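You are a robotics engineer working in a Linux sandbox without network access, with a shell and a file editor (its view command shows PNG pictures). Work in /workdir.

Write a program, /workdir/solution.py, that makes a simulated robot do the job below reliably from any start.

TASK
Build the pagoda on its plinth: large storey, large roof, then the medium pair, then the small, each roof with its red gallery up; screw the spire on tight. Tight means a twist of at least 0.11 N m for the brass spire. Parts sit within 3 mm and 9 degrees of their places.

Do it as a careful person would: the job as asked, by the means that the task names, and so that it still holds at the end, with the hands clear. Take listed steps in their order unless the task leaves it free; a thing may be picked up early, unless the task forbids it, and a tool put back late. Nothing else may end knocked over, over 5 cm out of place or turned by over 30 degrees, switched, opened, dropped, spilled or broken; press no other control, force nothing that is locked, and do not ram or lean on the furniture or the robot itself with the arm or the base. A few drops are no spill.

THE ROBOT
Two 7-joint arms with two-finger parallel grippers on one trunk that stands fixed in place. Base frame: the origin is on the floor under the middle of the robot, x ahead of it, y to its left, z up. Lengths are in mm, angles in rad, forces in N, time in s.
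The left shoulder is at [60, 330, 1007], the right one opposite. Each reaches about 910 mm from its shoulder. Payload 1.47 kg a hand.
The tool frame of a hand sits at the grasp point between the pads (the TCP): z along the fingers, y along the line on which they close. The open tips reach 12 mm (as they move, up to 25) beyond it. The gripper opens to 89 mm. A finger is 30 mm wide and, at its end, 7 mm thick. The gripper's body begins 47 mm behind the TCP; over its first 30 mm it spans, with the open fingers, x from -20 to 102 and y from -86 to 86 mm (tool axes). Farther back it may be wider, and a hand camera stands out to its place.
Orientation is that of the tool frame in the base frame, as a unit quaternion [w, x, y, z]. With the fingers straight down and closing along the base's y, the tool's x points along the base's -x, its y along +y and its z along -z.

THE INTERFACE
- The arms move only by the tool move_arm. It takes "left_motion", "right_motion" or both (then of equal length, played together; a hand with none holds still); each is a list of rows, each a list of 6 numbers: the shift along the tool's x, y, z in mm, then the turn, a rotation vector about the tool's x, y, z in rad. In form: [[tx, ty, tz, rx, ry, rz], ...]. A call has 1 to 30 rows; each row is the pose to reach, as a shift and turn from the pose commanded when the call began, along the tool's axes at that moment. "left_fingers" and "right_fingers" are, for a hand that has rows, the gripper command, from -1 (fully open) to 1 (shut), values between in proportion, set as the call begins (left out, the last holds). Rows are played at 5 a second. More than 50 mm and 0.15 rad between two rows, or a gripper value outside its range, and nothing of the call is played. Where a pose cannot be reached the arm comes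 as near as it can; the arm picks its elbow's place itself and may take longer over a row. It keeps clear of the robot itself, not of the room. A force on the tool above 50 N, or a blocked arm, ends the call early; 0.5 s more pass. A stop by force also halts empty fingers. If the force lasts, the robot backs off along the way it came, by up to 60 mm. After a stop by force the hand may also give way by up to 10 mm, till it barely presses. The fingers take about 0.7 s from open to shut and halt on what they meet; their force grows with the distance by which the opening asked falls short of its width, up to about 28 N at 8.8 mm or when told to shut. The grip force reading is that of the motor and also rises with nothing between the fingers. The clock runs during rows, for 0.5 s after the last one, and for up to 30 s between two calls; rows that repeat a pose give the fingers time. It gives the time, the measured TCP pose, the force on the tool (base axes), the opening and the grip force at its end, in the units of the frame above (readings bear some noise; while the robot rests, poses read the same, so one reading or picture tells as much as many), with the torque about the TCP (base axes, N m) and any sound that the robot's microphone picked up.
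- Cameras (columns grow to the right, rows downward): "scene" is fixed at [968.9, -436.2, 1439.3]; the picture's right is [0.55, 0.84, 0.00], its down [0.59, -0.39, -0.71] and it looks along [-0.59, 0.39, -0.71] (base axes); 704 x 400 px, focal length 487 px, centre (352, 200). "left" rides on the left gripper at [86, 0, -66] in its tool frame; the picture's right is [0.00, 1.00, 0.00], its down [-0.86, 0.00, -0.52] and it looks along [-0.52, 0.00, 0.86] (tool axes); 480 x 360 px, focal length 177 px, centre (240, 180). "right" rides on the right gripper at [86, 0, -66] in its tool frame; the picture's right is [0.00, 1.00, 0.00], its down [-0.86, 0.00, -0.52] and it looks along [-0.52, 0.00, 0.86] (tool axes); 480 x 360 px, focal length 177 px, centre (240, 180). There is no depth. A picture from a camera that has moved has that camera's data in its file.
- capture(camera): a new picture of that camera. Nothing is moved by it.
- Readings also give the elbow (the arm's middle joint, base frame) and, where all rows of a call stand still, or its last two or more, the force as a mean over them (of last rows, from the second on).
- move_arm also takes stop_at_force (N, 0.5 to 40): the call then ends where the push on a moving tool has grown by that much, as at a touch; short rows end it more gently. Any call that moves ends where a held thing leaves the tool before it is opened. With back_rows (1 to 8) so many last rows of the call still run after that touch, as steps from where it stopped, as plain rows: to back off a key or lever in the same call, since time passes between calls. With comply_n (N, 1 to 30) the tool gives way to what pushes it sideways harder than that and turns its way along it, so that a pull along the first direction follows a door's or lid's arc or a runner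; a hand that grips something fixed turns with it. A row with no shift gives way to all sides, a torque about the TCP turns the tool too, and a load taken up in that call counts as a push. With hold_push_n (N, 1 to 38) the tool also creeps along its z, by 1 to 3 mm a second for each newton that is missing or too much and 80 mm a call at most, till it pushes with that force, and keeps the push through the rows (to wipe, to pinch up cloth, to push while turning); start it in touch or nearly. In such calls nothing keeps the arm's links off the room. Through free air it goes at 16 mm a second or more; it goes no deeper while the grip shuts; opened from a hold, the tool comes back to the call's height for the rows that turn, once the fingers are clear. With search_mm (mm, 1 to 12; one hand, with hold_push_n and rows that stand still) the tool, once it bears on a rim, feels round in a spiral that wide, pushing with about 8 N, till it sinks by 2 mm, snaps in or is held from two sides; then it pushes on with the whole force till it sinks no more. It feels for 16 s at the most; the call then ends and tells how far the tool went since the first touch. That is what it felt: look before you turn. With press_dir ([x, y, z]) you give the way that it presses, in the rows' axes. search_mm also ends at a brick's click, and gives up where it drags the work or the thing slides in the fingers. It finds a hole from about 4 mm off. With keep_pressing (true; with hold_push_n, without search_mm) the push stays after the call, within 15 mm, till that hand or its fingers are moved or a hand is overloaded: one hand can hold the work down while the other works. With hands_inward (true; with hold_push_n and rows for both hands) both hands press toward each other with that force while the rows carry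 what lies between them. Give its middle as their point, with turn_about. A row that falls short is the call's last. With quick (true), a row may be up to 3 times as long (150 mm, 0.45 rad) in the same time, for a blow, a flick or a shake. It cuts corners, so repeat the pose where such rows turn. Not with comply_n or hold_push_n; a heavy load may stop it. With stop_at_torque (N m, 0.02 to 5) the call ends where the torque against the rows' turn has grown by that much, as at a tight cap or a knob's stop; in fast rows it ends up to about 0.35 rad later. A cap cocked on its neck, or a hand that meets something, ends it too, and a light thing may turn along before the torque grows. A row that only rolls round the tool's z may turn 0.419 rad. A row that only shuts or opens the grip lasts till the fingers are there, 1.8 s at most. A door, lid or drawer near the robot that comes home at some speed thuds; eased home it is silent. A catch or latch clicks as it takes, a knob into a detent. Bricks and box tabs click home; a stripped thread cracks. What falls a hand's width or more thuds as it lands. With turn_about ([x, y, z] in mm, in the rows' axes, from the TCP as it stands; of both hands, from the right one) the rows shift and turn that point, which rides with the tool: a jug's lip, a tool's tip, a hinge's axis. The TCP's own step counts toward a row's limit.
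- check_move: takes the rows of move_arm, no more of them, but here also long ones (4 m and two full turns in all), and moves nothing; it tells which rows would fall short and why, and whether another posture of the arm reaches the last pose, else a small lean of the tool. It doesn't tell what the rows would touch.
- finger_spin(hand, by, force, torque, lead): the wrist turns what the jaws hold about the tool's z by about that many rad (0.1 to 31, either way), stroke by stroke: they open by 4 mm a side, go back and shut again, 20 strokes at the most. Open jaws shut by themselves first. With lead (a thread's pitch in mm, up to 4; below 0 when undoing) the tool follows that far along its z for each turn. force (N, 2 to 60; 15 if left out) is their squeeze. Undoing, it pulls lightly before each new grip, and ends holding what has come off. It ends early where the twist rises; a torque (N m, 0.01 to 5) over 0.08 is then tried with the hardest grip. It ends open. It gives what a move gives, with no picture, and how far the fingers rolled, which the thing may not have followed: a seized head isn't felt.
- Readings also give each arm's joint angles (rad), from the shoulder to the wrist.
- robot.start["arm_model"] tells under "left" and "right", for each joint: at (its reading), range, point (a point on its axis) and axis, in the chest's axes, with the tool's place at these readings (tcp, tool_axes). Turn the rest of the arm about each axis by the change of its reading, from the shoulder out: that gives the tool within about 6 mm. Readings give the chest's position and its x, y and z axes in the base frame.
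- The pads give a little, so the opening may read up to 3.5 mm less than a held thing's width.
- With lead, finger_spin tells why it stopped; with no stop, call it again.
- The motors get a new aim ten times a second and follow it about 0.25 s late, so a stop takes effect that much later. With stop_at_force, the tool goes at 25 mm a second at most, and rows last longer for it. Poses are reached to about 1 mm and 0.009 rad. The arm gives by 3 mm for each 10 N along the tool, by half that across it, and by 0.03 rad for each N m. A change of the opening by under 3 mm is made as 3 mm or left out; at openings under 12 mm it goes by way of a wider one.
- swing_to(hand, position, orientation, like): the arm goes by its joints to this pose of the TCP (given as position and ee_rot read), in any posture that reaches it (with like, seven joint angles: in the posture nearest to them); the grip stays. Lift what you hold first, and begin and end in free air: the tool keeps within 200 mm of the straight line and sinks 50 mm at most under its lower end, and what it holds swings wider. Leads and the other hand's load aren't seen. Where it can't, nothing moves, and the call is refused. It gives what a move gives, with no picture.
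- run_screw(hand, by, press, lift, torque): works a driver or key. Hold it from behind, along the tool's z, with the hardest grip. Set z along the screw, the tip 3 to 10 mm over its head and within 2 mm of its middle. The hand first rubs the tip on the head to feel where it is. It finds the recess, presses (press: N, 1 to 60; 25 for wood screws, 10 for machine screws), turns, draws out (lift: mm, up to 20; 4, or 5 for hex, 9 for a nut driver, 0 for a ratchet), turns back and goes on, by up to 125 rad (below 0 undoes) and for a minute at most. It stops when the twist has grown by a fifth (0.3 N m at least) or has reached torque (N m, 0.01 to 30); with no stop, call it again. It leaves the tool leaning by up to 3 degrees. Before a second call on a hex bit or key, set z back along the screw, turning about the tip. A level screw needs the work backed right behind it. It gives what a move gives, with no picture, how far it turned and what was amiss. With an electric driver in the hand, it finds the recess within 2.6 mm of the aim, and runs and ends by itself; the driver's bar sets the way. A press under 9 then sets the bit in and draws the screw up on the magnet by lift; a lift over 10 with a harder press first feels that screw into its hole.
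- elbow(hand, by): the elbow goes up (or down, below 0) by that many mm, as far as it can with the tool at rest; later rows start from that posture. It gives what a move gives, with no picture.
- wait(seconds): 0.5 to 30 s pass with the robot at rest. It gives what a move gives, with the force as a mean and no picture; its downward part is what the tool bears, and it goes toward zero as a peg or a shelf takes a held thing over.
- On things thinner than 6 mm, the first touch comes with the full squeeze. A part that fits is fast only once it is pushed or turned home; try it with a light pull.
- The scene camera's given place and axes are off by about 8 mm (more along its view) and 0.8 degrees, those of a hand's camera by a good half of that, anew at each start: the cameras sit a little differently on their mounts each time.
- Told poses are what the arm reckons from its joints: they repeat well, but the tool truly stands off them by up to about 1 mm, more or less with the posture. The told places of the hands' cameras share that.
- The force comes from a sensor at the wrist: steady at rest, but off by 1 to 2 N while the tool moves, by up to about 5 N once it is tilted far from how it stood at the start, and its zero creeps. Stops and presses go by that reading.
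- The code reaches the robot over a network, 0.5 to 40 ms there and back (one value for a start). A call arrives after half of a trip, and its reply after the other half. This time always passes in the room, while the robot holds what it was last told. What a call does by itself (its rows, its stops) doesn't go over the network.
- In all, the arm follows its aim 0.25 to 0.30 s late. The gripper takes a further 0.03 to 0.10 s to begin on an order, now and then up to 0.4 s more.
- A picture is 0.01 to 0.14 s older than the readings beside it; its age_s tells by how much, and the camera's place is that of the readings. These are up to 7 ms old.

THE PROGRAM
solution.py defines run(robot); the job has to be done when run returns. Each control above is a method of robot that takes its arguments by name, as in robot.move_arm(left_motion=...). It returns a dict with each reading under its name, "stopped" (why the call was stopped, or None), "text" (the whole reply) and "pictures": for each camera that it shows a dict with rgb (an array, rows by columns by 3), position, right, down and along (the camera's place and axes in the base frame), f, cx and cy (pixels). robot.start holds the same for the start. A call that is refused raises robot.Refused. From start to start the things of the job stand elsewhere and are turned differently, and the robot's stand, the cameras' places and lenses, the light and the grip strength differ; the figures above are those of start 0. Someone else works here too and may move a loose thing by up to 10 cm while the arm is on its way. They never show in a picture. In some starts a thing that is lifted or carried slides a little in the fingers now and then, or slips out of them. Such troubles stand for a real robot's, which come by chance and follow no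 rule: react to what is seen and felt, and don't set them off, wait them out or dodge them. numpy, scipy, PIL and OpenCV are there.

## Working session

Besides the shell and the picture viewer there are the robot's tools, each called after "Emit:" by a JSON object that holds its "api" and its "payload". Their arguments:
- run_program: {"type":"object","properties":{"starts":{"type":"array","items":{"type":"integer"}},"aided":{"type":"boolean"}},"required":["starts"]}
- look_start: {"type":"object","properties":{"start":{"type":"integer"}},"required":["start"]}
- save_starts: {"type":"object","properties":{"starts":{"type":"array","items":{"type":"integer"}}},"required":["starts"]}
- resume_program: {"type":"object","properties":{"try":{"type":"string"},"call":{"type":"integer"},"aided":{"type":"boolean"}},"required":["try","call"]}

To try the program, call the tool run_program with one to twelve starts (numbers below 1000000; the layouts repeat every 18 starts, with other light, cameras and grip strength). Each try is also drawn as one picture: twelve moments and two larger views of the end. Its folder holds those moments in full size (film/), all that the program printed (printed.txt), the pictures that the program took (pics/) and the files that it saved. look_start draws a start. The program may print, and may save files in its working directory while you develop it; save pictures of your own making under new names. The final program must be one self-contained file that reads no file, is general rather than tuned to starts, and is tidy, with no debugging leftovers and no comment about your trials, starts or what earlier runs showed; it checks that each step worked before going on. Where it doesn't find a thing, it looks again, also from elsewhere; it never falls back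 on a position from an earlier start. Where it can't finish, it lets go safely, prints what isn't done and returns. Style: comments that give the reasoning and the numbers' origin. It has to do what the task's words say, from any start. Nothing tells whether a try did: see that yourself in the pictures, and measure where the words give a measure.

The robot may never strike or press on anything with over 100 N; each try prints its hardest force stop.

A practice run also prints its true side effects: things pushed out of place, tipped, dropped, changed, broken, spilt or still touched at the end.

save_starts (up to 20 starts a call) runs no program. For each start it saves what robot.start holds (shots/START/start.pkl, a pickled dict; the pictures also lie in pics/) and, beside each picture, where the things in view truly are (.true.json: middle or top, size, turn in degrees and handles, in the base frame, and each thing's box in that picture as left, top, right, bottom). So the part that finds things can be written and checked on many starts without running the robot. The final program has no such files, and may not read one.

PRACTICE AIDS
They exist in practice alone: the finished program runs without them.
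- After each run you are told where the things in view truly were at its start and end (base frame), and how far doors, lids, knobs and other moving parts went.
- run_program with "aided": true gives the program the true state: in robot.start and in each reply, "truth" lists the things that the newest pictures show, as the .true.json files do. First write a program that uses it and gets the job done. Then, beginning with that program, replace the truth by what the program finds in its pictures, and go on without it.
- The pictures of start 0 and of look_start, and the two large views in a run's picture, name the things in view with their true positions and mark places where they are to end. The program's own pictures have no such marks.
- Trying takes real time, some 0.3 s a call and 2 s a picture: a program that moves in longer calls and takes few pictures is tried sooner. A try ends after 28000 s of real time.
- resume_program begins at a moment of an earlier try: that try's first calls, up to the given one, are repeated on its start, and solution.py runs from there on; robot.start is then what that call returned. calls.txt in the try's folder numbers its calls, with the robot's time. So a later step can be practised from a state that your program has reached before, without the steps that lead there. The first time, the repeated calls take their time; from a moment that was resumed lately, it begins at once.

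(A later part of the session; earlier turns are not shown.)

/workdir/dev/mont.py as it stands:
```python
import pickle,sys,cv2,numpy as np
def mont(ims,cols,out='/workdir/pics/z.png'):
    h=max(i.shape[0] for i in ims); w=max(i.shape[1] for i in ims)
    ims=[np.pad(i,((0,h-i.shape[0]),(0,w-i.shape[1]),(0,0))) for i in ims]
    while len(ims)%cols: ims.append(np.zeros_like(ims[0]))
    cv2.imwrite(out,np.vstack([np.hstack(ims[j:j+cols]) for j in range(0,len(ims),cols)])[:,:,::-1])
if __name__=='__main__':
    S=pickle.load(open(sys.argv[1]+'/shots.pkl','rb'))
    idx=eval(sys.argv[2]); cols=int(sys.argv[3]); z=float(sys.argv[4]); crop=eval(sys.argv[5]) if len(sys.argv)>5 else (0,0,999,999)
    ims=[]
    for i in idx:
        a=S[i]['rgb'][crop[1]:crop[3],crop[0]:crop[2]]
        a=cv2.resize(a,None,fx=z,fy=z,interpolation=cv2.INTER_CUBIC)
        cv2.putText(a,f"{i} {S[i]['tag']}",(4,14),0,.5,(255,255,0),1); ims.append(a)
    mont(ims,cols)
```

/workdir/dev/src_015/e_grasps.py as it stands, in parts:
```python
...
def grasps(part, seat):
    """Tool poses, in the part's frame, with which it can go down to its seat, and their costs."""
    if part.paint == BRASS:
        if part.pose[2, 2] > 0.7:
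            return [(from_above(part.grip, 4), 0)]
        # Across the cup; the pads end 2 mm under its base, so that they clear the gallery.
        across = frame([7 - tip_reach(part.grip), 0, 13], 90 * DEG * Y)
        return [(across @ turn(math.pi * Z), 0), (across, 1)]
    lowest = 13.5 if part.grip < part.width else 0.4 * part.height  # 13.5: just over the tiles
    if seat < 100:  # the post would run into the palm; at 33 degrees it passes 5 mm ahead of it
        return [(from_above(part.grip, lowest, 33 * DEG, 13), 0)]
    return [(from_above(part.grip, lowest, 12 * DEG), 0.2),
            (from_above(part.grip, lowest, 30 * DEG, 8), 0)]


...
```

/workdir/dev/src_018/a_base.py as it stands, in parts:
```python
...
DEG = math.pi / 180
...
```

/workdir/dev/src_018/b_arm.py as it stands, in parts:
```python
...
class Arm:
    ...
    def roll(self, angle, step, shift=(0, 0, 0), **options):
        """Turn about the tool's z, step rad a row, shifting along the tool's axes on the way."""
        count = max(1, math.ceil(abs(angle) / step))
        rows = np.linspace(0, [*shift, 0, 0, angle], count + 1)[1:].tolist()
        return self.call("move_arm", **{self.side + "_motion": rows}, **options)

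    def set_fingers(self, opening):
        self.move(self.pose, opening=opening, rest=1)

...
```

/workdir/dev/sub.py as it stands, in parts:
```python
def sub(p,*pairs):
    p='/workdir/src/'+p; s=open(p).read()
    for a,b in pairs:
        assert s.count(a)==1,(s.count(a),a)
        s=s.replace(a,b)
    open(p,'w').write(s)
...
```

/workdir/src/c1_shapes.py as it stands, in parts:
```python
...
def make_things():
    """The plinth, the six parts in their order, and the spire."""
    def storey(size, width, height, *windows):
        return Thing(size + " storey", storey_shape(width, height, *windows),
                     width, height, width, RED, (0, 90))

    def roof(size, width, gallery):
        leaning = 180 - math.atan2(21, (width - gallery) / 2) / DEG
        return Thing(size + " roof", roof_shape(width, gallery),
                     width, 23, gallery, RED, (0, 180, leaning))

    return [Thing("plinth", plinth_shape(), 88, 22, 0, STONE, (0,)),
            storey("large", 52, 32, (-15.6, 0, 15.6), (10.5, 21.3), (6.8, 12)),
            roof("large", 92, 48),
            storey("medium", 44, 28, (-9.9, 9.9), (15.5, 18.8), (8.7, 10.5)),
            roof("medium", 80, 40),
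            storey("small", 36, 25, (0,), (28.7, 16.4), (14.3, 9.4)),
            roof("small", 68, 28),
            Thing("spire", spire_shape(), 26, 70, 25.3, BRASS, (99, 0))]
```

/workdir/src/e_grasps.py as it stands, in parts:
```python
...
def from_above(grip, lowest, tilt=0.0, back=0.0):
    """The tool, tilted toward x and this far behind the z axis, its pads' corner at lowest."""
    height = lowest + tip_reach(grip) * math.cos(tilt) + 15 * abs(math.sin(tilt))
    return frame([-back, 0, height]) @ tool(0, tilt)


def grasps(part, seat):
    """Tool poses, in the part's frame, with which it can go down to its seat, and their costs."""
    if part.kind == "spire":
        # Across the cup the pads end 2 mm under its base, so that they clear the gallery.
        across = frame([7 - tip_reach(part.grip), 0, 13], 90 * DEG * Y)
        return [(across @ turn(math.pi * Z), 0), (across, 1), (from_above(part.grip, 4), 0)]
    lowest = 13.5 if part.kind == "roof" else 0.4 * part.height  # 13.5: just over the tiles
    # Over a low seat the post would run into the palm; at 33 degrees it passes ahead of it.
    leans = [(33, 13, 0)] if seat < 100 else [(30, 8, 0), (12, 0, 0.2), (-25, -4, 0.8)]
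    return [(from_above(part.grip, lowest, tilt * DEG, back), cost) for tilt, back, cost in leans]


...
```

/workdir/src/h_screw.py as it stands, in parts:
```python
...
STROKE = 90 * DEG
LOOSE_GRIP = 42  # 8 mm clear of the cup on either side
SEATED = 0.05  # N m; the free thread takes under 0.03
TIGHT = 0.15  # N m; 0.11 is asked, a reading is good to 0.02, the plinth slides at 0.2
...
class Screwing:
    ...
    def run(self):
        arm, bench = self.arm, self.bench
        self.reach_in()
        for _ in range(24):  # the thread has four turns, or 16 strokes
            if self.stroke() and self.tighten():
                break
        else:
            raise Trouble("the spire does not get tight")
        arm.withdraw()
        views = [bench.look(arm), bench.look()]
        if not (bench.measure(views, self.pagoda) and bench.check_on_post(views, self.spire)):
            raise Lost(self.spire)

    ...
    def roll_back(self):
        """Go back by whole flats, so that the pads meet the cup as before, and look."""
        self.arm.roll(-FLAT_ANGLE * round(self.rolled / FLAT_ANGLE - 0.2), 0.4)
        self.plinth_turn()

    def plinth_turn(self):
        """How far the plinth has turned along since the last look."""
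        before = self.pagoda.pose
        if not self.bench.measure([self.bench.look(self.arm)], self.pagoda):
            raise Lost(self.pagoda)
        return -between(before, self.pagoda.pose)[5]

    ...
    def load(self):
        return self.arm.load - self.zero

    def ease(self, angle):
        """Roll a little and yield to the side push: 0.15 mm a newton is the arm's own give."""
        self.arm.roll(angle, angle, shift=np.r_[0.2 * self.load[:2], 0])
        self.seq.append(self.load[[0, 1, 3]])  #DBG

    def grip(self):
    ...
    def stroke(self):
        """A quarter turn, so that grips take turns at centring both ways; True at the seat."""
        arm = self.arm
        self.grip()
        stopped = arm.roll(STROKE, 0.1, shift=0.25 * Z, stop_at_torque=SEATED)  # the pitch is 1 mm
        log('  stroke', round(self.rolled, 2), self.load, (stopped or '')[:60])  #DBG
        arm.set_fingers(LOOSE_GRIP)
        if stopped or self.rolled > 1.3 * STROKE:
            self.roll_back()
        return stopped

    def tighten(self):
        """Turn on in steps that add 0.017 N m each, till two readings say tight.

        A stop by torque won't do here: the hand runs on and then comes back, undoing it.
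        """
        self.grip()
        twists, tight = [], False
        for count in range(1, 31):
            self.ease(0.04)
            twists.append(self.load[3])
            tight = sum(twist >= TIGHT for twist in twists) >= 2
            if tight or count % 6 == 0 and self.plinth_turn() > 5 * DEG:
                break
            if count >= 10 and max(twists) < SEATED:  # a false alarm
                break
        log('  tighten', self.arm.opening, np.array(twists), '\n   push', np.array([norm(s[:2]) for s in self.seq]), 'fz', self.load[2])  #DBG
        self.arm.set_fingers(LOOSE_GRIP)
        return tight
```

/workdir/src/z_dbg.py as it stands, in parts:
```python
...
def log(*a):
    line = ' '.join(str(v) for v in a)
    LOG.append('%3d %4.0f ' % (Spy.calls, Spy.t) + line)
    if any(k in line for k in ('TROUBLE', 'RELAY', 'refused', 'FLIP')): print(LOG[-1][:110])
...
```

```bash
cd /workdir && ls runs/019_start10 runs/019_start14; grep -v 'saw\|lower\|  plan' runs/019_start10/log.txt | cut -c1-230 | awk '/ spire$/{f=1} f' | head -70
```

```text
runs/019_start10:
calls.txt
film
film.png
log.txt
notes.pkl
pics
printed.txt
solution.py
states.pkl

runs/019_start14:
calls.txt
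film
film.png
log.txt
notes.pkl
pics
printed.txt
solution.py
states.pkl
406  768 spire
406  768   state 406
413  783   grip 26.1 27.4
416  792 INJECT mid
417  793      > move_arm the left wrist leant on something, up to 12 N
418  794      > move_arm the left wrist leant on something, up to 13 N | heard: thud
419  796      > move_arm the left wrist leant on something, up to 20 N
419  796   give up 0.0 144 107
420  798      > move_arm the left wrist leant on something, up to 23 N
420  798 TROUBLE injected mid
421  799      > move_arm the left wrist leant on something, up to 8 N
422  801      > move_arm the left wrist leant on something, up to 8 N
432  812   on post? spire 0.02/0.9 [-3. -1.  2.] Y 0.07/0.9 [ 5. 11. 28.] n 0.03/0.5 [ -2.  -3. -20.] n 0.02/0.9 [-2. -9. -7.] n
432  812   find spire [0.58 0.33](array([787., 368.]), np.float64(-0.2))
432  812   fallen True [815. 341. 770.] [156.  92. 114.] [6.49 6.49 6.44 5.83 5.7  4.97 4.07 4.03 3.59 3.39 3.26 3.17 3.06 2.99 2.92 2.67]
435  827 RELAY
436  827   spots [[375.0, -21.0], [351.0, -87.0], [411.0, -126.0]]
441  837   poor spire [np.float64(0.31)]
441  837 TROUBLE the spire is not where it should be
451  848   on post? spire 0.06/0.4 [  2.  -5. -25.] n 0.02/0.6 [ -1.   1. -15.] n 0.03/0.9 [1. 6. 5.] n 0.03/0.8 [ -3.  -8. -10.] n
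451  848   find spire [0.8  0.55](array([558., -20.]), np.float64(1.0))
451  848   fallen True [557. -20. 795.] [93. 93.  4.] [6.08 6.   5.98 5.97 5.97 5.93 5.85 5.69 5.66 5.64 5.63 5.53 5.13 5.08 2.41 2.34]
455  864 RELAY
456  864   spots [[372.0, -21.0], [384.0, -90.0], [432.0, -141.0]]
457  869 TROUBLE no arm has a clear way
468  885   on post? spire 0.03/0.5 [  3.   1. -20.] n 0.02/0.8 [  3.   5. -12.] n 0.07/0.5 [  2.   2. -23.] n 0.02/0.8 [ 10.  -1. -11.] n
468  885   find spire [0.85 0.53](array([558., -20.]), np.float64(1.0))
468  885   fallen False [558. -17. 794.] [89. 84.  6.] [5.92 5.91 5.84 5.8  5.78 5.75 5.75 5.73 5.6  5.47 5.22 4.71 2.59 2.57 2.46 2.41]
478  905   on post? spire 0.02/0.6 [ -3.  -2. -13.] n 0.01/0.7 [-6. -2. -6.] Y 0.07/0.3 [  1.   0. -38.] n 0.02/0.7 [  3.   3. -14.] n
478  905   find spire [1.33 0.38](array([576., -36.]), np.float64(-0.2))
478  905   fallen True [576. -36. 768.] [170.  90. 100.] [6.03 6.03 6.02 6.02 6.02 5.96 5.95 5.95 5.74 5.68 5.54 5.53 3.58 3.55 3.33 3.32]
482  921 RELAY
483  921   spots [[372.0, -21.0], [384.0, -90.0], [432.0, -141.0]]
485  927 TROUBLE no arm has a clear way
496  943   on post? spire 0.04/0.5 [ -4.   5. -19.] n 0.06/0.9 [0. 2. 8.] n 0.05/0.4 [ -3.  -0. -28.] n 0.02/0.8 [-1. -4. -8.] n
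496  943   find spire [0.57 0.34](array([817., 333.]), np.float64(-0.2))
496  943   fallen True [815. 338. 774.] [174.  91.  96.] [6.55 6.51 6.49 6.48 5.83 5.81 4.05 3.99 3.95 3.58 3.31 3.13 2.97 2.48 2.04 1.96]
499  958 RELAY
500  958   spots [[372.0, -21.0], [384.0, -90.0], [432.0, -141.0]]
506  972   poor spire [np.float64(0.33)]
506  972 TROUBLE the spire is not where it should be
517  986   on post? spire 0.18/0.3 [ -1.   0. -35.] n 0.02/0.9 [ 3. -5. -1.] n 0.04/0.5 [ -4.   2. -20.] n 0.03/0.7 [  3.   1. -13.] n
517  986   find spire [0.63 0.51](array([559., -20.]), np.float64(1.0))
517  986   fallen True [558. -16. 795.] [95. 86.  7.] [5.95 5.9  5.89 5.89 5.75 5.71 5.67 5.62 5.61 5.25 5.25 5.25 2.56 2.55 2.48 2.4 ]
520 1004 RELAY
521 1004   spots [[372.0, -21.0], [384.0, -90.0], [432.0, -141.0]]
524 1014 TROUBLE no arm has a clear way
```

```bash
cd /workdir && grep 'saw plinth' runs/019_start10/log.txt | awk '{print}' | grep -v 'moved \[ \?-\?0\.[0-9 ] \+-\?0\.' | cut -c1-200; grep -n 'stopped\|refused' runs/019_start10/log.txt | cut -c1-260 | grep -v 'lower' | head -40
```

```text
112  201   saw plinth [0.59 0.57 0.62 0.69] res [0.4  0.35 0.31 0.26] moved [-0.3  1.1 -1.1] [ 0.1  0.  -0.3] err [-0.9  0.2 -1.6]
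203  388   saw plinth [0.78 0.72] res [0.17 0.19] moved [ 1.9 -1.   0.6] [0.2 0.  0. ] err [ 0.9 -0.8  0.1]
214  409   saw plinth [0.78 0.76] res [0.21 0.18] moved [ 1.2 -1.   0.8] [-0.3 -0.2 -0.1] err [ 1.7 -0.1  0.3]
303  570   saw plinth [0.61 0.59 0.53 0.61] res [0.35 0.37 0.42 0.3 ] moved [-19.1   6.5  -0.8] [ 0.1 -0.  -9.2] err [-0.4  0.4 -1.3]
344  650   saw plinth [0.54 0.6 ] res [0.38 0.31] moved [ 1.2 -0.8  0.5] [-0.  -0.   0.2] err [ 0.7 -0.2 -0. ]
157:304  581 refused ^^^
159:    raise Trouble(f"the robot refused a move ({refusal})") from refusal
160:<run_path>.Trouble: the robot refused a move (it found no way there; nothing moved)
170:324  621 refused ^^^
172:    raise Trouble(f"the robot refused a move ({refusal})") from refusal
173:<run_path>.Trouble: the robot refused a move (it found no way there; nothing moved)
```

```bash
cd /workdir && sed -n '138,158p' runs/019_start10/log.txt | cut -c1-220; cat dev/show.py; cat dev/t9.py; ls -la runs/019_start10/notes.pkl; ls runs/019_start10/pics | wc -l
```

```text
267  507    lower 102 -> 104.6 [-0.3  0.3  0.1]
271  511   on post? medium roof 0.73/0.9 [-0.  0. -0.] Y 0.70/0.9 [-1.  0. -1.] Y
271  511 small storey
271  511   state 271
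271  511   plan left 14 0.13 [-0.16 -0.85 -0.32  2.36 -0.24  1.6  -0.74]
274  517   plan right 78 0.99 [ 0.64  0.45 -0.41  1.38 -0.18  1.73 -0.74]
279  531   saw small storey [0.81] res [0.2] moved [-2.   2.4 -0.9] [-0.1  0.   0.7] err [-0.5  1.3 -0.4]
281  532   saw small storey [0.7] res [0.23] moved [-0.2 -0.  -0.9] [ 0.1 -0.1  0.2] err [-0.7  1.3 -0.4]
283  535   grip 36.0 27.3
286  543 INJECT tip
291  558   give up 0.0 131 234
292  559 TROUBLE injected tip
294  561   plan right 15 0.3 [ 1.2   0.43 -0.82  1.43  0.31  1.41  2.12]
303  570   saw plinth [0.61 0.59 0.53 0.61] res [0.35 0.37 0.42 0.3 ] moved [-19.1   6.5  -0.8] [ 0.1 -0.  -9.2] err [-0.4  0.4 -1.3]
303  570   on post? small storey 0.44/0.9 [ 2. -8. -5.] n 0.29/0.6 [  4.  -8. -21.] n 0.48/0.9 [ 7. -2. -2.] n 0.35/0.9 [  9. -16. -15.] n
303  570   find small storey [2.  0.1](array([601., -87.]), np.float64(0.0)) small roof [0.46 0.  ](array([396., -22.]), np.float64(1.0)) spire [0.74 0.32](array([507., 174.]), np.float64(-0.2))
303  570   saw small storey [0.6  0.79 0.74 0.7 ] res [0.3  0.33 0.31 0.17] moved [ 0.   0.3 -0.3] [ 0.3 -0.6 -0.4] err [-0.4  0.7 -0.6]
303  570   fallen True [601. -86. 777.] [179.  91.  90.] [7.53 7.53 7.52 7.52 7.52 7.51 7.51 7.42 7.4  6.35 4.45 4.12 4.11 4.1  3.49 3.41]
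303  570   plan right 15 0.18 [ 0.26 -0.99 -0.52  2.34 -0.44  1.72  0.58]
304  581 refused ^^^
  File "solution.py", line 120, in call
import sys; sys.path.insert(0,'/workdir/dev')
from data import *
N=pickle.load(open(sys.argv[1]+'/notes.pkl','rb')); calls=eval(sys.argv[2]); z=float(sys.argv[3]); crop=int(sys.argv[4]); ims=[]
for grp in N:
    for n in grp:
        if n['call'] in calls and (len(sys.argv)<7 or sys.argv[6] in n['name']):
            g=resight(n,refine=False); ims.append(draw(g.view,[g],z,crop or None))
mont(ims,int(sys.argv[5]))
"""t9.py RUN:CALL ... : replay Bench.find on the overlook views of that call"""
import sys; sys.path.insert(0,'/workdir/dev')
import data; from data import *
import re
data.log=lambda *a: print(*a) if 'fallen' in a[0] or 'saw' in a[0] else None
ims=[]
def bench_at(r,c):
    N=[n for g in pickle.load(open(f'runs/{r}/notes.pkl','rb')) for n in g if n['call']==c]
    b=Bench.__new__(Bench); b.pagoda,*b.loose=make_things(); b.spire=b.loose[-1]; b.tiers=[]
    while b.pagoda.height<N[0]['height']: b.add_to_pagoda(b.loose[0])
    for name,p,_ in N[0]['others']: next(t for t in (b.pagoda,*b.loose) if t.name==name).set(p,ON_TABLE)
    corner=np.array([float(x) for x in re.search(r'corner \[(.*)\]',open(f'runs/{r}/log.txt').read()).group(1).split()])
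    b.corner=corner; V={}
    for n in N: V.setdefault(id(n['view']),n)
    views=[review(n) for n in V.values()]; b.mounts={i:v.mount for i,v in enumerate(views)}; Spy.T.update(N[0]['truth'])
    return b,views
if __name__=='__main__':
  for a in sys.argv[1:]:
    r,c=a.split(':'); b,views=bench_at(r,int(c)); p=b.loose[0]; p.tumbled=True; t0=time.time(); print(a)
    b.find(views,b.loose); print('   %.0fs'%(time.time()-t0))
    ims+=[draw(v,[Sighting(v,p,p.pose,ON_TABLE,b.things)],4,300) for v in views]
  mont(ims,4)
-rw-r--r-- 1 agent agent 67203982 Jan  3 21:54 runs/019_start10/notes.pkl
254
```

View /workdir/runs/019_start10/film.png

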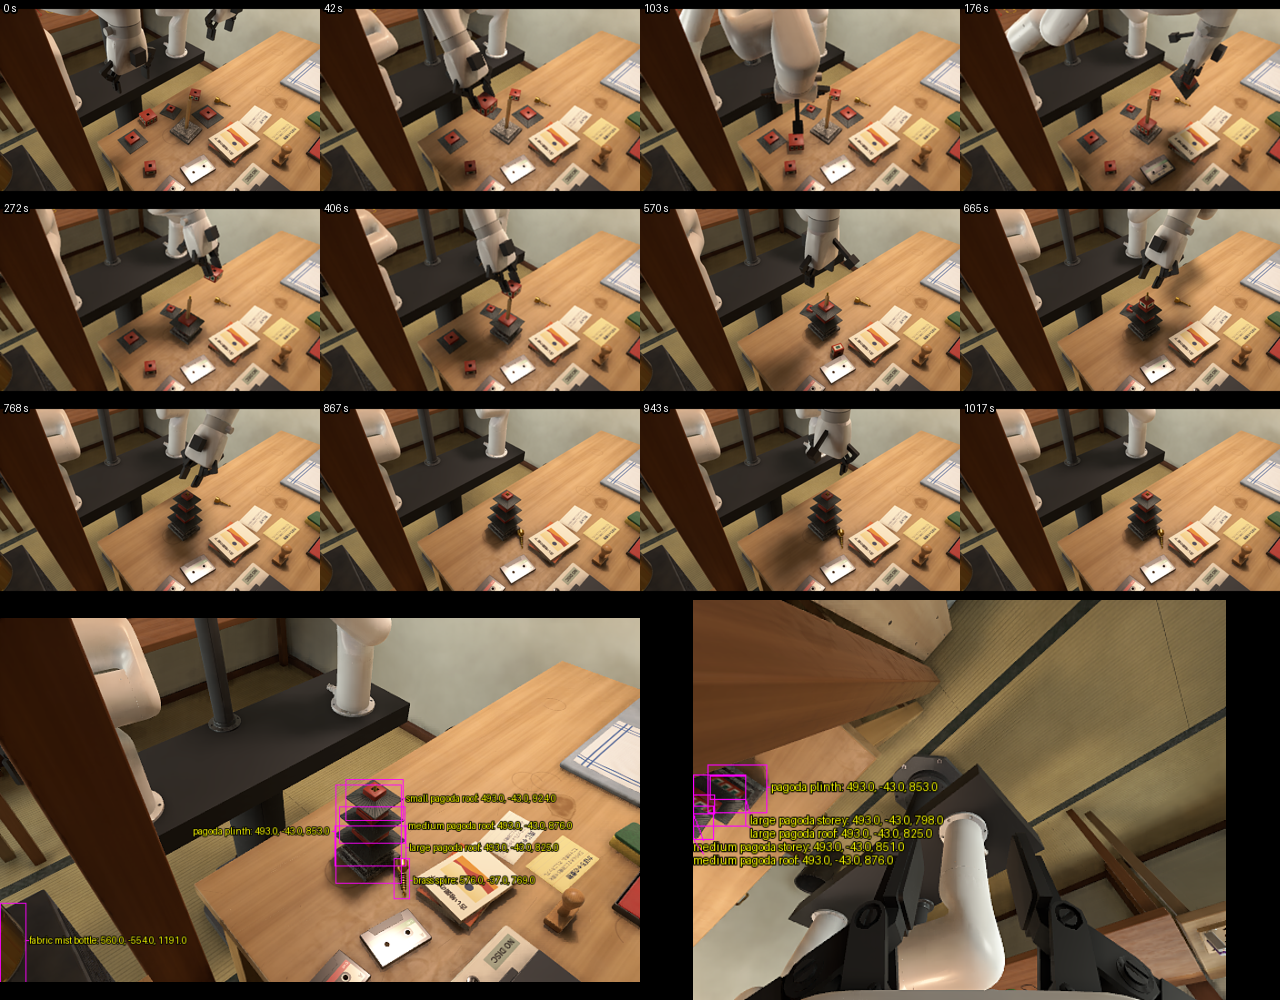

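```bash
cd /workdir && cat dev/t10.py dev/data.py; python3 dev/show.py runs/019_start10 "[432,451]" 3 260 8 spire
```

```text
"""random fallen poses: which can be delivered directly / flipped?"""
import sys; sys.path.insert(0,'/workdir/dev')
import data; from data import *
from t3 import *
import types
data.log=lambda *a: None
rng=np.random.default_rng(int(sys.argv[2]))
for n in eval(sys.argv[1]):
    arms,(B,*parts),pl=setup(n); out=[]; bn=types.SimpleNamespace(pagoda=B,corner=np.array(CORN[n])); pl.park(arms[1])
    for i,p in enumerate(parts[:6]):
        bn.things=[B]+parts[i:]
        pl.loose=[q.bounds for q in parts[i+1:]]; pl.pagoda=[(B.pose,[5,5,185])]+[(B.pose,[q.width/2,q.width/2,22+sum(k.height for k in parts[:j])-(12 if q.grip<q.width and j else 0)]) for j,q in enumerate([B]+parts[:i])]
        while 1:
            xy=B.middle[:2]+(20,rng.choice([-130,130]))+rng.normal(0,70,2)
            if all(norm(xy-q.middle[:2])>.6*(q.width+p.width) for q in [B]+parts[i+1:]) and min(xy-bn.corner)>10: break
        p.pose=frame([*xy,0],rng.uniform(0,6.3)*Z)@p.rests[1]
        def go(W,op,pf=99):
            if not W: return None
            try: return pl.begin([w[2] for w in W],np.array([w[1] for w in W]),op,pf)
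            except NoWay: return None
        def direct(): return ('flip' if go(list(ways_to_flip(p,bn)),PRONGS) else None) if p.kind=='roof' else 'post' if go(list(ways_to_post(p,bn)),p.grip+SPARE,9) else None
        r=direct()
        if not r and p.width<88:
            P=table_grid([bn.corner+p.width/2+10,bn.corner+(260-p.width/2,800)],0).reshape(-1,3)[:,:2]
            for q in [B]+parts[i+1:]: P=P[norm(P-q.middle[:2])>.7*(p.width+q.width)+35]
            S=[]
            while len(S)<3: S.append(P[norm(P-(B.middle[0]-120,B.middle[1]/2)).argmin()].tolist()); P=P[norm(P-S[-1])>70]
            W=list(ways_to_spots(p,bn,S)); o=go(W,min(88.7,p.width+SPARE))
            if o: p.pose=W[o[1]][2][-1]@np.linalg.inv(W[o[1]][0]); r='r+'+(direct() or 'NONE')
        r='%6s'%(r or 'NONE')
        out.append('%s %3.0f,%4.0f'%(r,*xy)); B.height+=p.height
    print('%2d'%n,' | '.join(out),flush=True)
import pickle,json,numpy as np
def start(n):
    s=pickle.load(open(f'/workdir/shots/{n}/start.pkl','rb'))
    T={t['name']:t for c in('scene','left','right') for t in (lambda j:j if isinstance(j,list) else j['things'])(json.load(open(f'/workdir/shots/{n}/pics/000_{c}.true.json')))}
    return s,T
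import glob,time,cv2,sys
from mont import mont
np.set_printoptions(precision=2,suppress=True,linewidth=200)
for _f in sorted(glob.glob('/workdir/src/*.py')): exec(compile(open(_f).read(),_f,'exec'))
def tname(t): return {'plinth':'pagoda plinth','spire':'brass spire'}.get(t.name) or t.name.replace(' ',' pagoda ')
def draw(view,sights,z=3,crop=None):
    im=cv2.resize(view.rgb.astype(np.uint8),None,fx=z,fy=z,interpolation=cv2.INTER_CUBIC); al=[]
    for s in sights:
        px=s.project(s.pose[None],s.edges)[0][0]; al.append(px)
        for u in px: cv2.circle(im,tuple(np.round((u+.5)*z-.5).astype(int).tolist()),1,(0,255,0),-1)
        if len(px): cv2.putText(im,'%s %.2f'%(s.thing.name[:9],s.quality),tuple((px.min(0)*z).astype(int).tolist()),0,.5,(0,255,255),1)
    if crop:
        c=np.concatenate(al+[view.centre[None]*1.0] if not sum(map(len,al)) else al); c=((c.min(0)+c.max(0))/2*z).astype(int); c=np.clip(c-crop//2,0,np.array(im.shape[1::-1])-crop); im=im[c[1]:c[1]+crop,c[0]:c[0]+crop]
    return im
class FA:
    def __init__(s,st,h):
        q=st[h+'_ee_rot']; s.pose=frame(st[h+'_position'],Rotation.from_quat(q[1:]+q[:1]).as_rotvec()); s.opening=st[h+'_width']
def mkview(S,mounts): return View(S,mounts[S['cam']],FA(S['st'],S['cam']) if S['cam']!='scene' else None)
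def place(t,T):
    q=T[tname(t)]; t.pose=turn((q['yaw']-90)*DEG*Z)@t.rests[0]; t.pose[:2,3]+=q['centre'][:2]-t.middle[:2]; t.set(t.pose,(5,5,.7,.004,.004,.1)); t.holder=None
def review(n,mount=None):
    r=n['view']; t=r['told']
    v=View(dict(rgb=r['rgb'],f=r['f'],cx=r['centre'][0]+.5,cy=r['centre'][1]+.5,position=t[:3,3],right=t[:3,0],down=t[:3,1],along=t[:3,2]),mount or Estimate(n['mount'],MOUNT_DOUBT))
    v.hand,v.cover=r['hand'],r['cover']; return v
_W={}
def world(n):
    h=n['height']
    if h not in _W:
        th=make_things()
        for t in th[1:7]:
            if th[0].height<h: th[0].shape.add(t.shape,th[0].height); th[0].height+=t.height
        _W[h]=th
    import copy
    D={t.name:copy.copy(t) for t in _W[h]}; o=[]
    for name,p,held in n['others']: D[name].pose=p; D[name].holder=held or None; o.append(D[name])
    return D[n['name']],o
def resight(n,mount=None,refine=True):
    v=review(n,mount); t,o=world(n); t.set(n['prior'],IN_HAND if n['held'] else ON_TABLE)
    g=Sighting(v,t,n['pose'],(3,3,3,.02,.02,.05),o); g.quality=n['quality']
    return g.refine() if refine else g
```

View /workdir/pics/z.png

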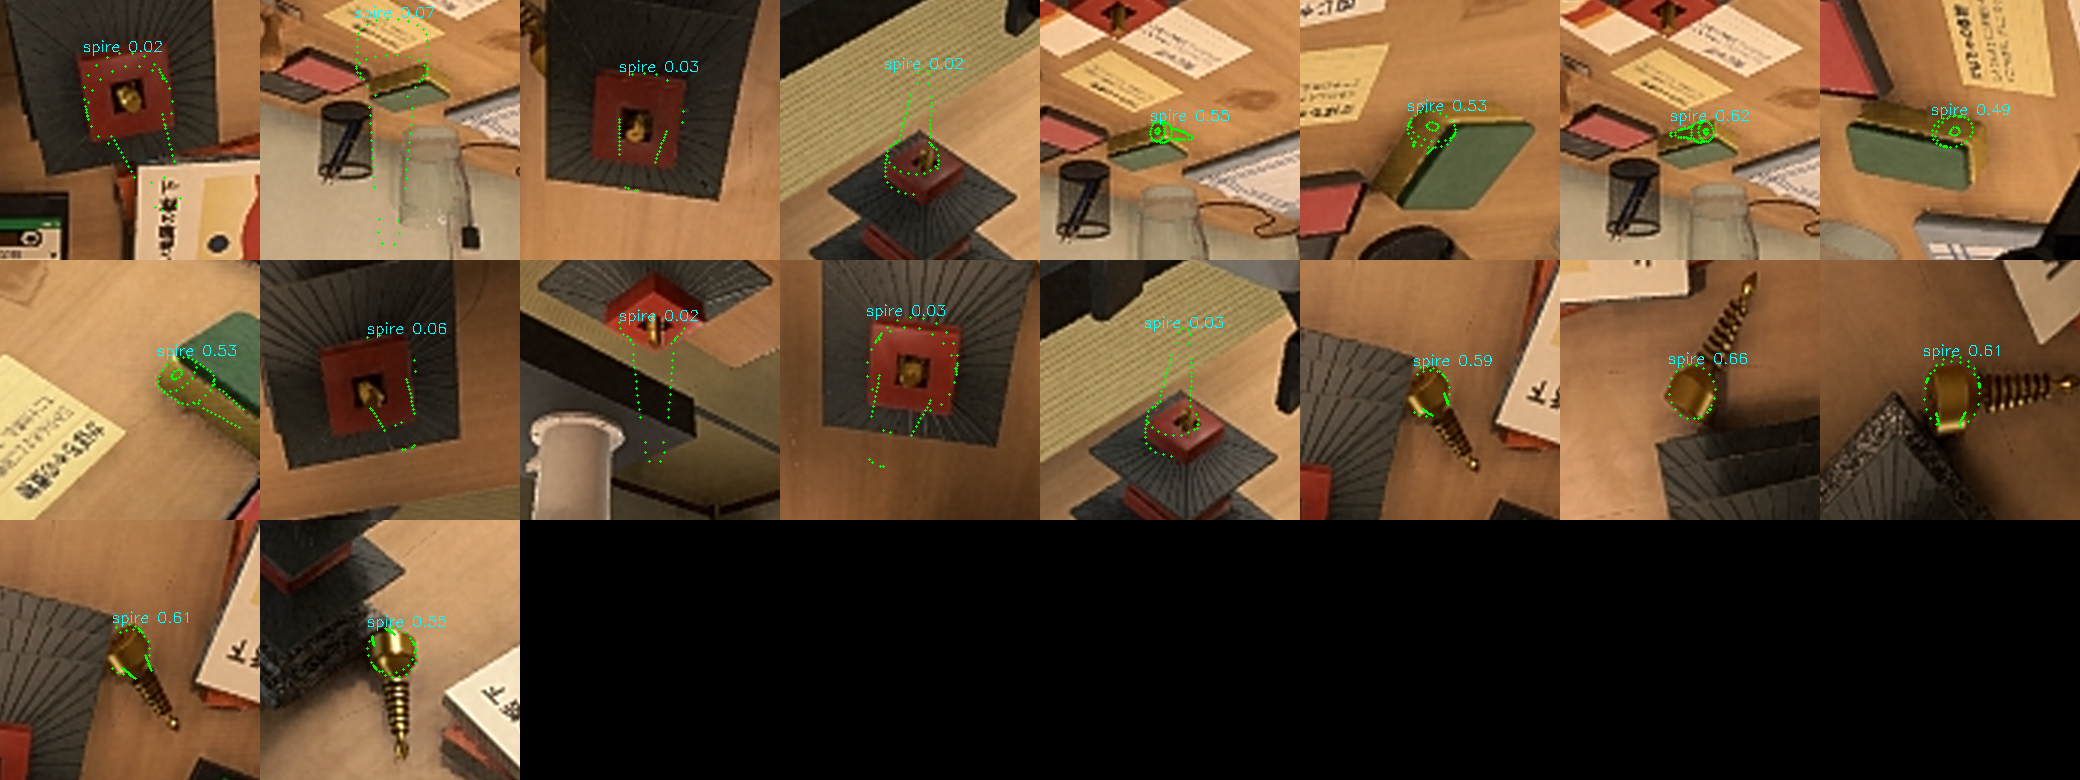

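```bash
cd /workdir && awk '/tighten/{f=1} f' runs/018_start14/log.txt | cut -c1-330 | head -50; grep -B8 -m1 tighten runs/018_start14/log.txt | cut -c1-300
```

```text
303  464   tighten 24.8 [0.08 0.09 0.11 0.15 0.15 0.14 0.02 0.05 0.08 0.02 0.02 0.02] 
   push [1.49 1.09 0.81 0.05 0.48 0.14 0.9  1.99 1.95 1.3  2.33 2.47 1.41 2.47] fz -0.19619717476782325
307  469     grip 24.8 [ 0.65  1.43 -0.  ] [-0.29  0.4   0.22]
308  473   stroke 2.09 [ 1.39 -2.23  0.    0.03] 
311  476   saw plinth [0.62] res [0.29] moved [ 0.2 -0.7  0. ] [ 0.2 -0.1  9.2] err [ 0.4 -0.5 -0.5] TRUE yaw 174.0 spire -86.0 [622.0, 218.0, 971.0]
314  479     grip 24.8 [-0.04  1.72  0.02] [-0.33 -0.48  0.27]
315  483   stroke 1.81 [-0.17  1.13 -0.8   0.13] 
319  487     grip 24.8 [-0.54  1.13  0.01] [-1.3  -0.28  0.17]
320  491   stroke 3.4 [ 1.54 -0.65 -0.49  0.13] 
323  494   saw plinth [0.62] res [0.28] moved [-1.3  0.9 -0.3] [ 0.1  0.3 -0.9] err [-0.3  0.6 -0.8] TRUE yaw -7.0 spire 91.0 [622.0, 218.0, 971.0]
326  498     grip 24.8 [ 0.36 -1.52  0.03] [0.9  0.34 0.21]
327  501   stroke 1.85 [ 1.5   0.62 -0.71  0.15] 
331  506     grip 24.8 [-0.62  0.99  0.03] [-0.21  0.68  0.25]
332  509   stroke 3.45 [ 0.6  -1.17 -0.    0.15] 
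335  513   saw plinth [0.62] res [0.27] moved [-0.2 -1.   0.1] [ 0.2 -0.1 -2.3] err [-0.1  0.4 -0.4] TRUE yaw 171.0 spire -92.0 [621.0, 217.0, 971.0]
337  515     grip 24.8 [-0.35 -0.1   0.01]
338  516      > move_arm stopped in row 2 (left hand): the torque grew by the amount asked; the commanded pose is now the measured one
338  516   stroke 0.32 [-0.09 -0.57 -0.5  -0.13] stopped in row 2 (left hand): the torque grew by the amount 
341  518   saw plinth [0.61] res [0.29] moved [-0.1 -0.3 -0. ] [ 0.2 -0.1 -2.5] err [-0.3  0.1 -0.5] TRUE yaw 168.0 spire -94.0 [621.0, 217.0, 971.0]
343  521     grip 24.8 [-0.09  0.2   0.01]
345  522   tighten 24.8 [0.26 0.18] 
   push [0.22 0.66 0.72] fz -0.3016702746101785
349  528   saw plinth [0.71 0.58] res [0.16 0.34] moved [-0.9 -0.1 -0.3] [ 0.3 -0.1 -2.6] err [-0.  -0.1 -0.8] TRUE yaw 165.0 spire -97.0 [620.0, 217.0, 971.0]
349  528   on post? spire 0.62/0.9 [-0.  0.  1.] Y 0.63/0.9 [ 1. -1.  0.] Y
279  441   stroke 1.68 [1.26 0.45 0.1  0.  ] 
282  445     grip 24.8 [-0.04  0.14  0.01]
283  448      > move_arm stopped in row 9 (left hand): the torque grew by the amount asked; the commanded pose is now the measured one
283  448   stroke 2.51 [ 0.54 -0.4   0.1  -0.07] stopped in row 9 (left hand): the torque grew by the amount 
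286  451   saw plinth [0.58] res [0.33] moved [ 0.2 -0.2  0.1] [0.2 0.1 0. ] err [ 0.2  0.4 -0.4] TRUE yaw -93.0 spire 33.0 [622.0, 219.0, 971.0]
289  454     grip 24.8 [-0.06 -1.49  0.02] [-0.43 -1.    0.08]
296  459   saw plinth [0.61] res [0.29] moved [ 0.2 -1.1  0.1] [ 0.3  0.1 -1.2] err [ 0.4  0.1 -0.4] TRUE yaw -94.0 spire 18.0 [622.0, 218.0, 971.0]
303  464   saw plinth [0.61] res [0.28] moved [ 0.  -0.   0.1] [  0.4  -0.  -11.4] err [ 0.2 -0.  -0.4] TRUE yaw -105.0 spire 4.0 [622.0, 218.0, 971.0]
303  464   tighten 24.8 [0.08 0.09 0.11 0.15 0.15 0.14 0.02 0.05 0.08 0.02 0.02 0.02] 
```

```bash
cd /workdir && for r in runs/018_*; do echo $r; grep -A1 'tighten' $r/log.txt | cut -c9-200; done
```

```text
runs/018_start10
   tighten 24.8 [ 0.14  0.15  0.17  0.11  0.1   0.07 -0.   -0.02  0.11  0.19] 
[0.81 0.01 0.25 0.26 0.43 0.67 0.54 0.36 0.54 0.55 0.47 0.48] fz -0.3003481394476888
runs/018_start11
   tighten 24.8 [ 0.14  0.08  0.14  0.11  0.08  0.06  0.02 -0.06 -0.    0.05  0.1   0.05 -0.    0.07  0.07  0.13  0.14  0.1 ] 
[0.9  0.9  0.59 1.66 0.43 0.32 0.22 0.1  0.45 0.37 0.61 2.42 1.38 1.65 2.97 1.67 1.42 1.46 1.93 1.32] fz -0.19236955891103458

   tighten 24.8 [0.23 0.22] 
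[1.31 1.59 0.76 0.44 0.72] fz -0.09247819312401184
runs/018_start12
   tighten 24.8 [0.08 0.11 0.14 0.14 0.13 0.19 0.21] 
[0.5  0.61 0.29 0.2  0.29 0.95 1.37 0.16 0.5 ] fz -0.30145421125092414
runs/018_start14
   tighten 24.8 [0.08 0.09 0.11 0.15 0.15 0.14 0.02 0.05 0.08 0.02 0.02 0.02] 
[1.49 1.09 0.81 0.05 0.48 0.14 0.9  1.99 1.95 1.3  2.33 2.47 1.41 2.47] fz -0.19619717476782325

   tighten 24.8 [0.26 0.18] 
[0.22 0.66 0.72] fz -0.3016702746101785
runs/018_start15
runs/018_start16
   tighten 24.7 [ 0.1   0.11  0.07  0.14  0.11  0.06  0.08  0.05  0.04 -0.01  0.06  0.14  0.08  0.16  0.21] 
[1.12 0.85 0.75 0.4  0.32 0.62 1.26 0.29 0.79 0.27 0.46 0.47 0.63 0.69 0.37 0.35 1.24 0.42 0.54] fz -0.5016332403272952
runs/018_start17
   tighten 24.9 [0.13 0.15 0.11 0.07 0.01 0.03 0.13 0.18 0.19] 
[1.32 0.73 0.32 0.19 0.32 0.41 0.42 0.11 0.28 0.16 0.34] fz -0.09901678749687391
runs/018_start18
   tighten 24.8 [ 0.07  0.07  0.08  0.11  0.12  0.01  0.04  0.02 -0.03 -0.04  0.12  0.09  0.05  0.15  0.19  0.18] 
[1.66 0.8  0.28 0.38 0.34 0.15 0.15 0.37 2.45 1.1  0.66 0.42 0.16 0.23 1.16 1.9  0.8  0.23 0.11] fz -0.10115717110326759
runs/018_start23
   tighten 24.8 [0.07 0.09 0.11 0.11 0.15 0.16 0.17] 
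[0.32 0.19 0.43 0.36 0.34 0.27 0.08 0.13] fz 0.20081003417253038
runs/018_start3
   tighten 24.8 [ 0.1   0.09  0.11  0.13  0.12  0.09  0.04  0.02 -0.03  0.05  0.15  0.18] 
[0.67 0.45 0.29 0.07 0.24 0.44 0.32 0.27 0.44 0.5  0.63 0.65 0.34 0.75] fz -0.2974709546475045
runs/018_start6
runs/018_start7
   tighten 24.8 [0.06 0.07 0.1  0.11 0.12 0.15 0.18 0.19] 
[0.22 0.58 0.35 0.23 0.07 0.59 0.48 0.03 0.44] fz -0.40088380125535616
```

```bash
cd /workdir && cat > /tmp/p1.py <<'EOF'
import sys; sys.path.insert(0,'dev')
from sub import *
sub('h_screw.py',
("""        for _ in range(24):  # the thread has four turns, or 16 strokes
            if self.stroke() and self.tighten():
                break
""","""        twist = 0
        for _ in range(24):  # the thread has four turns, or 16 strokes
            if twist >= SEATED or self.stroke():
                twist = self.tighten()
                if twist >= TIGHT:
                    break
"""),
("""        stopped = arm.roll(STROKE, 0.1, shift=0.25 * Z, stop_at_torque=SEATED)  # the pitch is 1 mm
        log('  stroke', round(self.rolled, 2), self.load, (stopped or '')[:60])  #DBG
        arm.set_fingers(LOOSE_GRIP)
        if stopped or self.rolled > 1.3 * STROKE:
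            self.roll_back()
        return stopped
""","""        seated = self.load[3] >= SEATED or arm.roll(
            STROKE, 0.1, shift=0.25 * Z, stop_at_torque=SEATED)  # the pitch is 1 mm
        log('  stroke', round(self.rolled, 2), self.load, bool(seated))  #DBG
        arm.set_fingers(LOOSE_GRIP)
        if self.rolled > 1.3 * STROKE and not seated:
            self.roll_back()
        return seated
"""),
('''        """Turn on in steps that add 0.017 N m each, till two readings say tight.

        A stop by torque won't do here: the hand runs on and then comes back, undoing it.
        """
        self.grip()
        twists, tight = [], False
        for count in range(1, 31):
            self.ease(0.04)
            twists.append(self.load[3])
            tight = sum(twist >= TIGHT for twist in twists) >= 2
            if tight or count % 6 == 0 and self.plinth_turn() > 5 * DEG:
                break
            if count >= 10 and max(twists) < SEATED:  # a false alarm
                break
''','''        """Turn on in steps that add 0.017 N m each; returns the twist that two readings reach.

        A stop by torque won't do here: the hand runs on and then comes back, undoing it.
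        """
        self.roll_back()
        self.grip()
        twists = [0]
        for count in range(1, 31):
            self.ease(0.04)
            twists.append(self.load[3])
            twist = sorted(twists)[-2]
            if twist >= TIGHT or count % 6 == 0 and self.plinth_turn() > 5 * DEG:
                break
            if count >= 10 and twist < SEATED:  # a false alarm
                break
'''),
("        return tight\n","        return twist\n"))
sub('c1_shapes.py',("BRASS, (99, 0))","BRASS, (99,))"))
sub('e_grasps.py',("(across, 1), (from_above(part.grip, 4), 0)]","(across, 1)]"))
EOF
python3 /tmp/p1.py; grep -n "spire" src/c1_shapes.py; ls runs/019_start3/notes.pkl runs/019_start17/notes.pkl runs/019_start14/notes.pkl; for r in 3 17 14; do echo == $r; grep 'fallen\|TROUBLE\|FLIP\|RELAY' runs/019_start$r/log.txt | cut -c1-130; done
```

```text
134:def spire_shape():
184:        if self.kind == "spire" and self.pose[2, 2] < 0.7:  # it is round: let its y lie level
214:    """The plinth, the six parts in their order, and the spire."""
231:            Thing("spire", spire_shape(), 26, 70, 25.3, BRASS, (99,))]
runs/019_start14/notes.pkl
runs/019_start17/notes.pkl
runs/019_start3/notes.pkl
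== 3
 32   60 TROUBLE injected tip
 42   71   fallen True [612.  84. 779.] [90. 83.  7.] [6.76 6.76 6.75 6.75 6.75 6.74 6.73 6.73 6.73 6.72 6.72 6.71 6.7  6.69 6.43 
 71  141 TROUBLE the large roof is not where it should be
 98  191 TROUBLE injected mid
110  207   fallen True [586. 149. 772.] [90. 90.  0.] [7.68 7.68 7.68 7.68 7.68 7.67 7.65 7.64 7.63 7.58 7.48 7.47 7.24 7.08 7.07 
150  302 TROUBLE injected tip
162  315   fallen False [605. 174. 774.] [90. 90.  0.] [3.7  3.68 3.67 3.53 3.23 3.23 3.23 3.21 2.99 2.97 2.91 2.63 1.92 1.67 1.61
170  334   fallen True [605. 174. 774.] [93. 89.  3.] [7.4  7.31 7.31 7.18 7.18 7.12 6.81 6.6  3.69 3.51 3.39 3.31 3.25 3.13 3.13 
211  417 TROUBLE injected tip
222  431   fallen True [689. -76. 781.] [90. 90.  0.] [7.48 7.48 7.48 7.47 7.47 7.47 7.47 7.25 5.6  5.02 3.99 3.89 3.88 3.83 2.1  
279  553 TROUBLE injected tip
290  564   fallen True [ 628. -139.  772.] [90. 90.  0.] [5.46 5.46 5.45 5.44 5.42 5.06 3.55 3.24 3.18 3.11 2.51 2.01 1.84 1.68 1.
327  635 TROUBLE injected mid
338  648   fallen True [564. 110. 771.] [90. 90.  0.] [7.49 7.49 7.48 6.86 6.2  5.99 5.9  5.53 5.03 4.42 4.37 4.17 4.07 3.36 2.54 
380  738 TROUBLE injected mid
395  756   fallen False [594. 151. 795.] [90. 90.  0.] [5.01 5.01 4.99 4.93 3.76 3.69 3.58 3.57 1.72 1.53]
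406  776   fallen True [593. 150. 795.] [90. 90.  1.] [7.05 7.05 7.02 7.   6.99 6.99 6.98 6.94 5.79 5.49 4.51 4.32 4.08 4.05 4.   
== 17
 33   60 TROUBLE injected tip
 45   76   fallen True [691.  37. 789.] [91. 82.  8.] [7.02 6.93 6.93 6.93 6.93 6.93 6.92 6.92 6.92 6.91 6.91 6.91 6.9  6.9  6.89 
103  192 TROUBLE injected mid
115  209   fallen True [600. 132. 786.] [ 90. 108.  18.] [8.04 8.02 7.98 7.96 7.96 7.95 7.95 7.95 7.95 7.93 7.91 7.9  7.88 7.79 5.
160  312 TROUBLE injected tip
172  328   fallen True [624. 147. 789.] [156. 114.  90.] [7.09 7.08 6.94 6.84 6.79 6.63 6.49 6.42 5.   4.86 4.84 4.74 4.66 4.26 3.
216  417 TROUBLE injected tip
227  428   fallen True [ 501. -108.  784.] [110.  90.  20.] [5.68 5.67 5.67 5.57 5.5  5.24 3.78 3.46 3.02 2.95 2.7  2.41 2.38 2.05
257  489 TROUBLE the small storey is not where it should be
283  536 TROUBLE injected tip
295  548   fallen True [514. -35. 776.] [98. 92.  9.] [5.47 5.45 4.76 4.76 4.55 4.47 4.46 4.45 4.4  4.35 4.19 4.14 4.09 4.03 4.01 
332  620 TROUBLE injected mid
345  637   fallen True [499. -86. 771.] [90. 90.  0.] [7.44 7.43 7.43 7.4  7.18 6.99 6.4  5.38 4.47 4.25 4.19 4.04 3.57 3.54 2.98 
388  722 TROUBLE injected mid
401  738   fallen True [529. 118. 769.] [169.  89. 101.] [5.72 5.69 5.68 5.67 5.62 5.6  5.1  5.01 4.93 4.52 4.26 4.25 4.21 4.17 3.
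404  752 RELAY
414  770 TROUBLE a move was stopped in row 7 (left hand): the force on the tool changed by as much as was asked; the commanded pos
427  788   fallen True [529. 118. 769.] [171.  89.  99.] [6.51 6.5  6.49 6.49 6.45 6.42 6.08 6.04 6.   5.95 5.89 5.7  4.69 4.67 4.
431  802 RELAY
441  820 TROUBLE a move was stopped in row 7 (left hand): the force on the tool changed by as much as was asked; the commanded pos
453  836   fallen True [529. 118. 770.] [171.  91.  99.] [6.49 6.47 6.46 6.44 6.44 6.04 6.   6.   5.99 5.9  5.89 5.8  4.78 4.2  4.
457  851 RELAY
== 14
 33   65 TROUBLE injected tip
 44   77   fallen True [682. 349. 789.] [177.  87.  90.] [5.36 5.35 5.35 5.35 5.3  4.12 3.87 3.65 3.63 3.58 3.5  3.46 3.45 3.42 3.
 48  102 RELAY
 73  149 TROUBLE the large storey is not where it should be
 86  168   fallen True [522. 145. 787.] [179.  90.  89.] [5.54 5.54 5.54 5.54 5.53 5.53 5.53 5.49 5.48 5.27 4.93 4.91 2.96 2.94 2.
130  265 TROUBLE injected tip
141  277   fallen True [681. 369. 774.] [ 91.  91. 178.] [6.59 6.59 6.57 6.57 5.75 5.4  5.26 5.15 4.59 3.15 3.1  3.09 3.05 2.99 2.
141  277 FLIP
160  324   fallen True [693. 359. 774.] [ 91.  92. 178.] [6.55 6.55 6.51 5.89 5.42 5.33 5.29 5.29 4.64 4.33 3.63 3.36 2.94 2.73 2.
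160  324 TROUBLE the large roof lies upside down
170  352   fallen True [693. 359. 774.] [ 91.  92. 178.] [6.55 6.54 6.43 6.4  5.71 5.56 5.22 5.18 4.33 3.42 3.04 3.01 2.94 2.8  2.
170  352 FLIP
189  394   fallen True [705. 342. 774.] [ 92.  92. 177.] [8.64 8.63 8.6  8.36 7.41 6.77 6.66 5.83 3.47 3.42 3.25 3.1  3.07 3.03 2.
189  394 TROUBLE the large roof lies upside down
201  424   fallen True [705. 342. 774.] [ 92.  92. 177.] [8.44 8.43 8.42 8.41 8.39 8.22 6.4  4.62 3.92 3.55 1.85 1.85 1.79 1.78 1.
201  424 FLIP
221  472   fallen True [710. 333. 774.] [ 92.  92. 177.] [8.29 8.28 8.28 8.07 8.05 7.94 7.25 6.4  6.24 5.87 2.79 2.66 1.78 1.76 1.
221  472 TROUBLE the large roof lies upside down
230  495   fallen True [710. 333. 775.] [ 92.  92. 177.] [8.46 8.46 8.46 8.45 8.45 8.44 8.28 7.65 7.4  7.27 6.07 5.23 2.27 2.21 1.
230  495 FLIP
248  538   fallen True [773. 279. 791.] [ 91. 112.  22.] [7.65 7.63 7.63 7.61 7.61 7.58 7.23 7.18 2.56 2.54 2.41 2.37 2.09 2.08 2.
288  623 TROUBLE injected tip
301  638   fallen True [671. 316. 774.] [91. 85.  5.] [7.62 7.58 7.57 7.35 7.33 7.2  4.85 4.64 4.61 4.27 3.95 3.91 3.78 3.6 ]
340  717 TROUBLE injected tip
352  732   fallen True [675. 123. 789.] [63. 91. 27.] [7.56 6.87 4.09 3.57 3.56 2.9  2.87 2.86 2.79 2.71 2.59 2.52 2.43 2.41 2.4  
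392  818 TROUBLE injected tip
403  830   fallen True [689. 154. 779.] [179.  89.  90.] [7.12 7.12 7.12 7.12 7.11 7.11 7.11 7.1  7.09 7.09 7.08 7.08 7.07 7.06 6.
406  843 RELAY
409  850 TROUBLE no arm has a clear way
420  868   fallen True [688. 154. 780.] [179.  89.  90.] [7.23 7.22 7.22 7.21 7.21 7.21 7.19 7.09 4.73 4.72 4.65 4.51 4.38 4.32 4.
424  885 RELAY
427  893 TROUBLE no arm has a clear way
438  914   fallen True [689. 154. 779.] [180.  90.  90.] [7.22 7.15 7.12 7.11 7.11 7.11 7.11 7.11 7.11 7.11 7.11 7.1  7.07 7.07 6.
441  927 RELAY
443  932 TROUBLE no arm has a clear way
454  948   fallen True [689. 154. 779.] [179.  91.  89.] [7.15 7.08 7.07 7.07 7.07 7.07 7.07 7.07 7.07 7.05 7.04 7.04 7.04 7.04 6.
456  963 RELAY
460  972 TROUBLE no arm has a clear way
471  990   fallen True [689. 154. 779.] [178.  88.  90.] [6.49 6.48 6.47 6.47 6.47 6.44 5.02 4.95 4.67 4.5  3.92 3.89 3.82 3.79 3.
475 1006 RELAY
477 1012 TROUBLE no arm has a clear way
```

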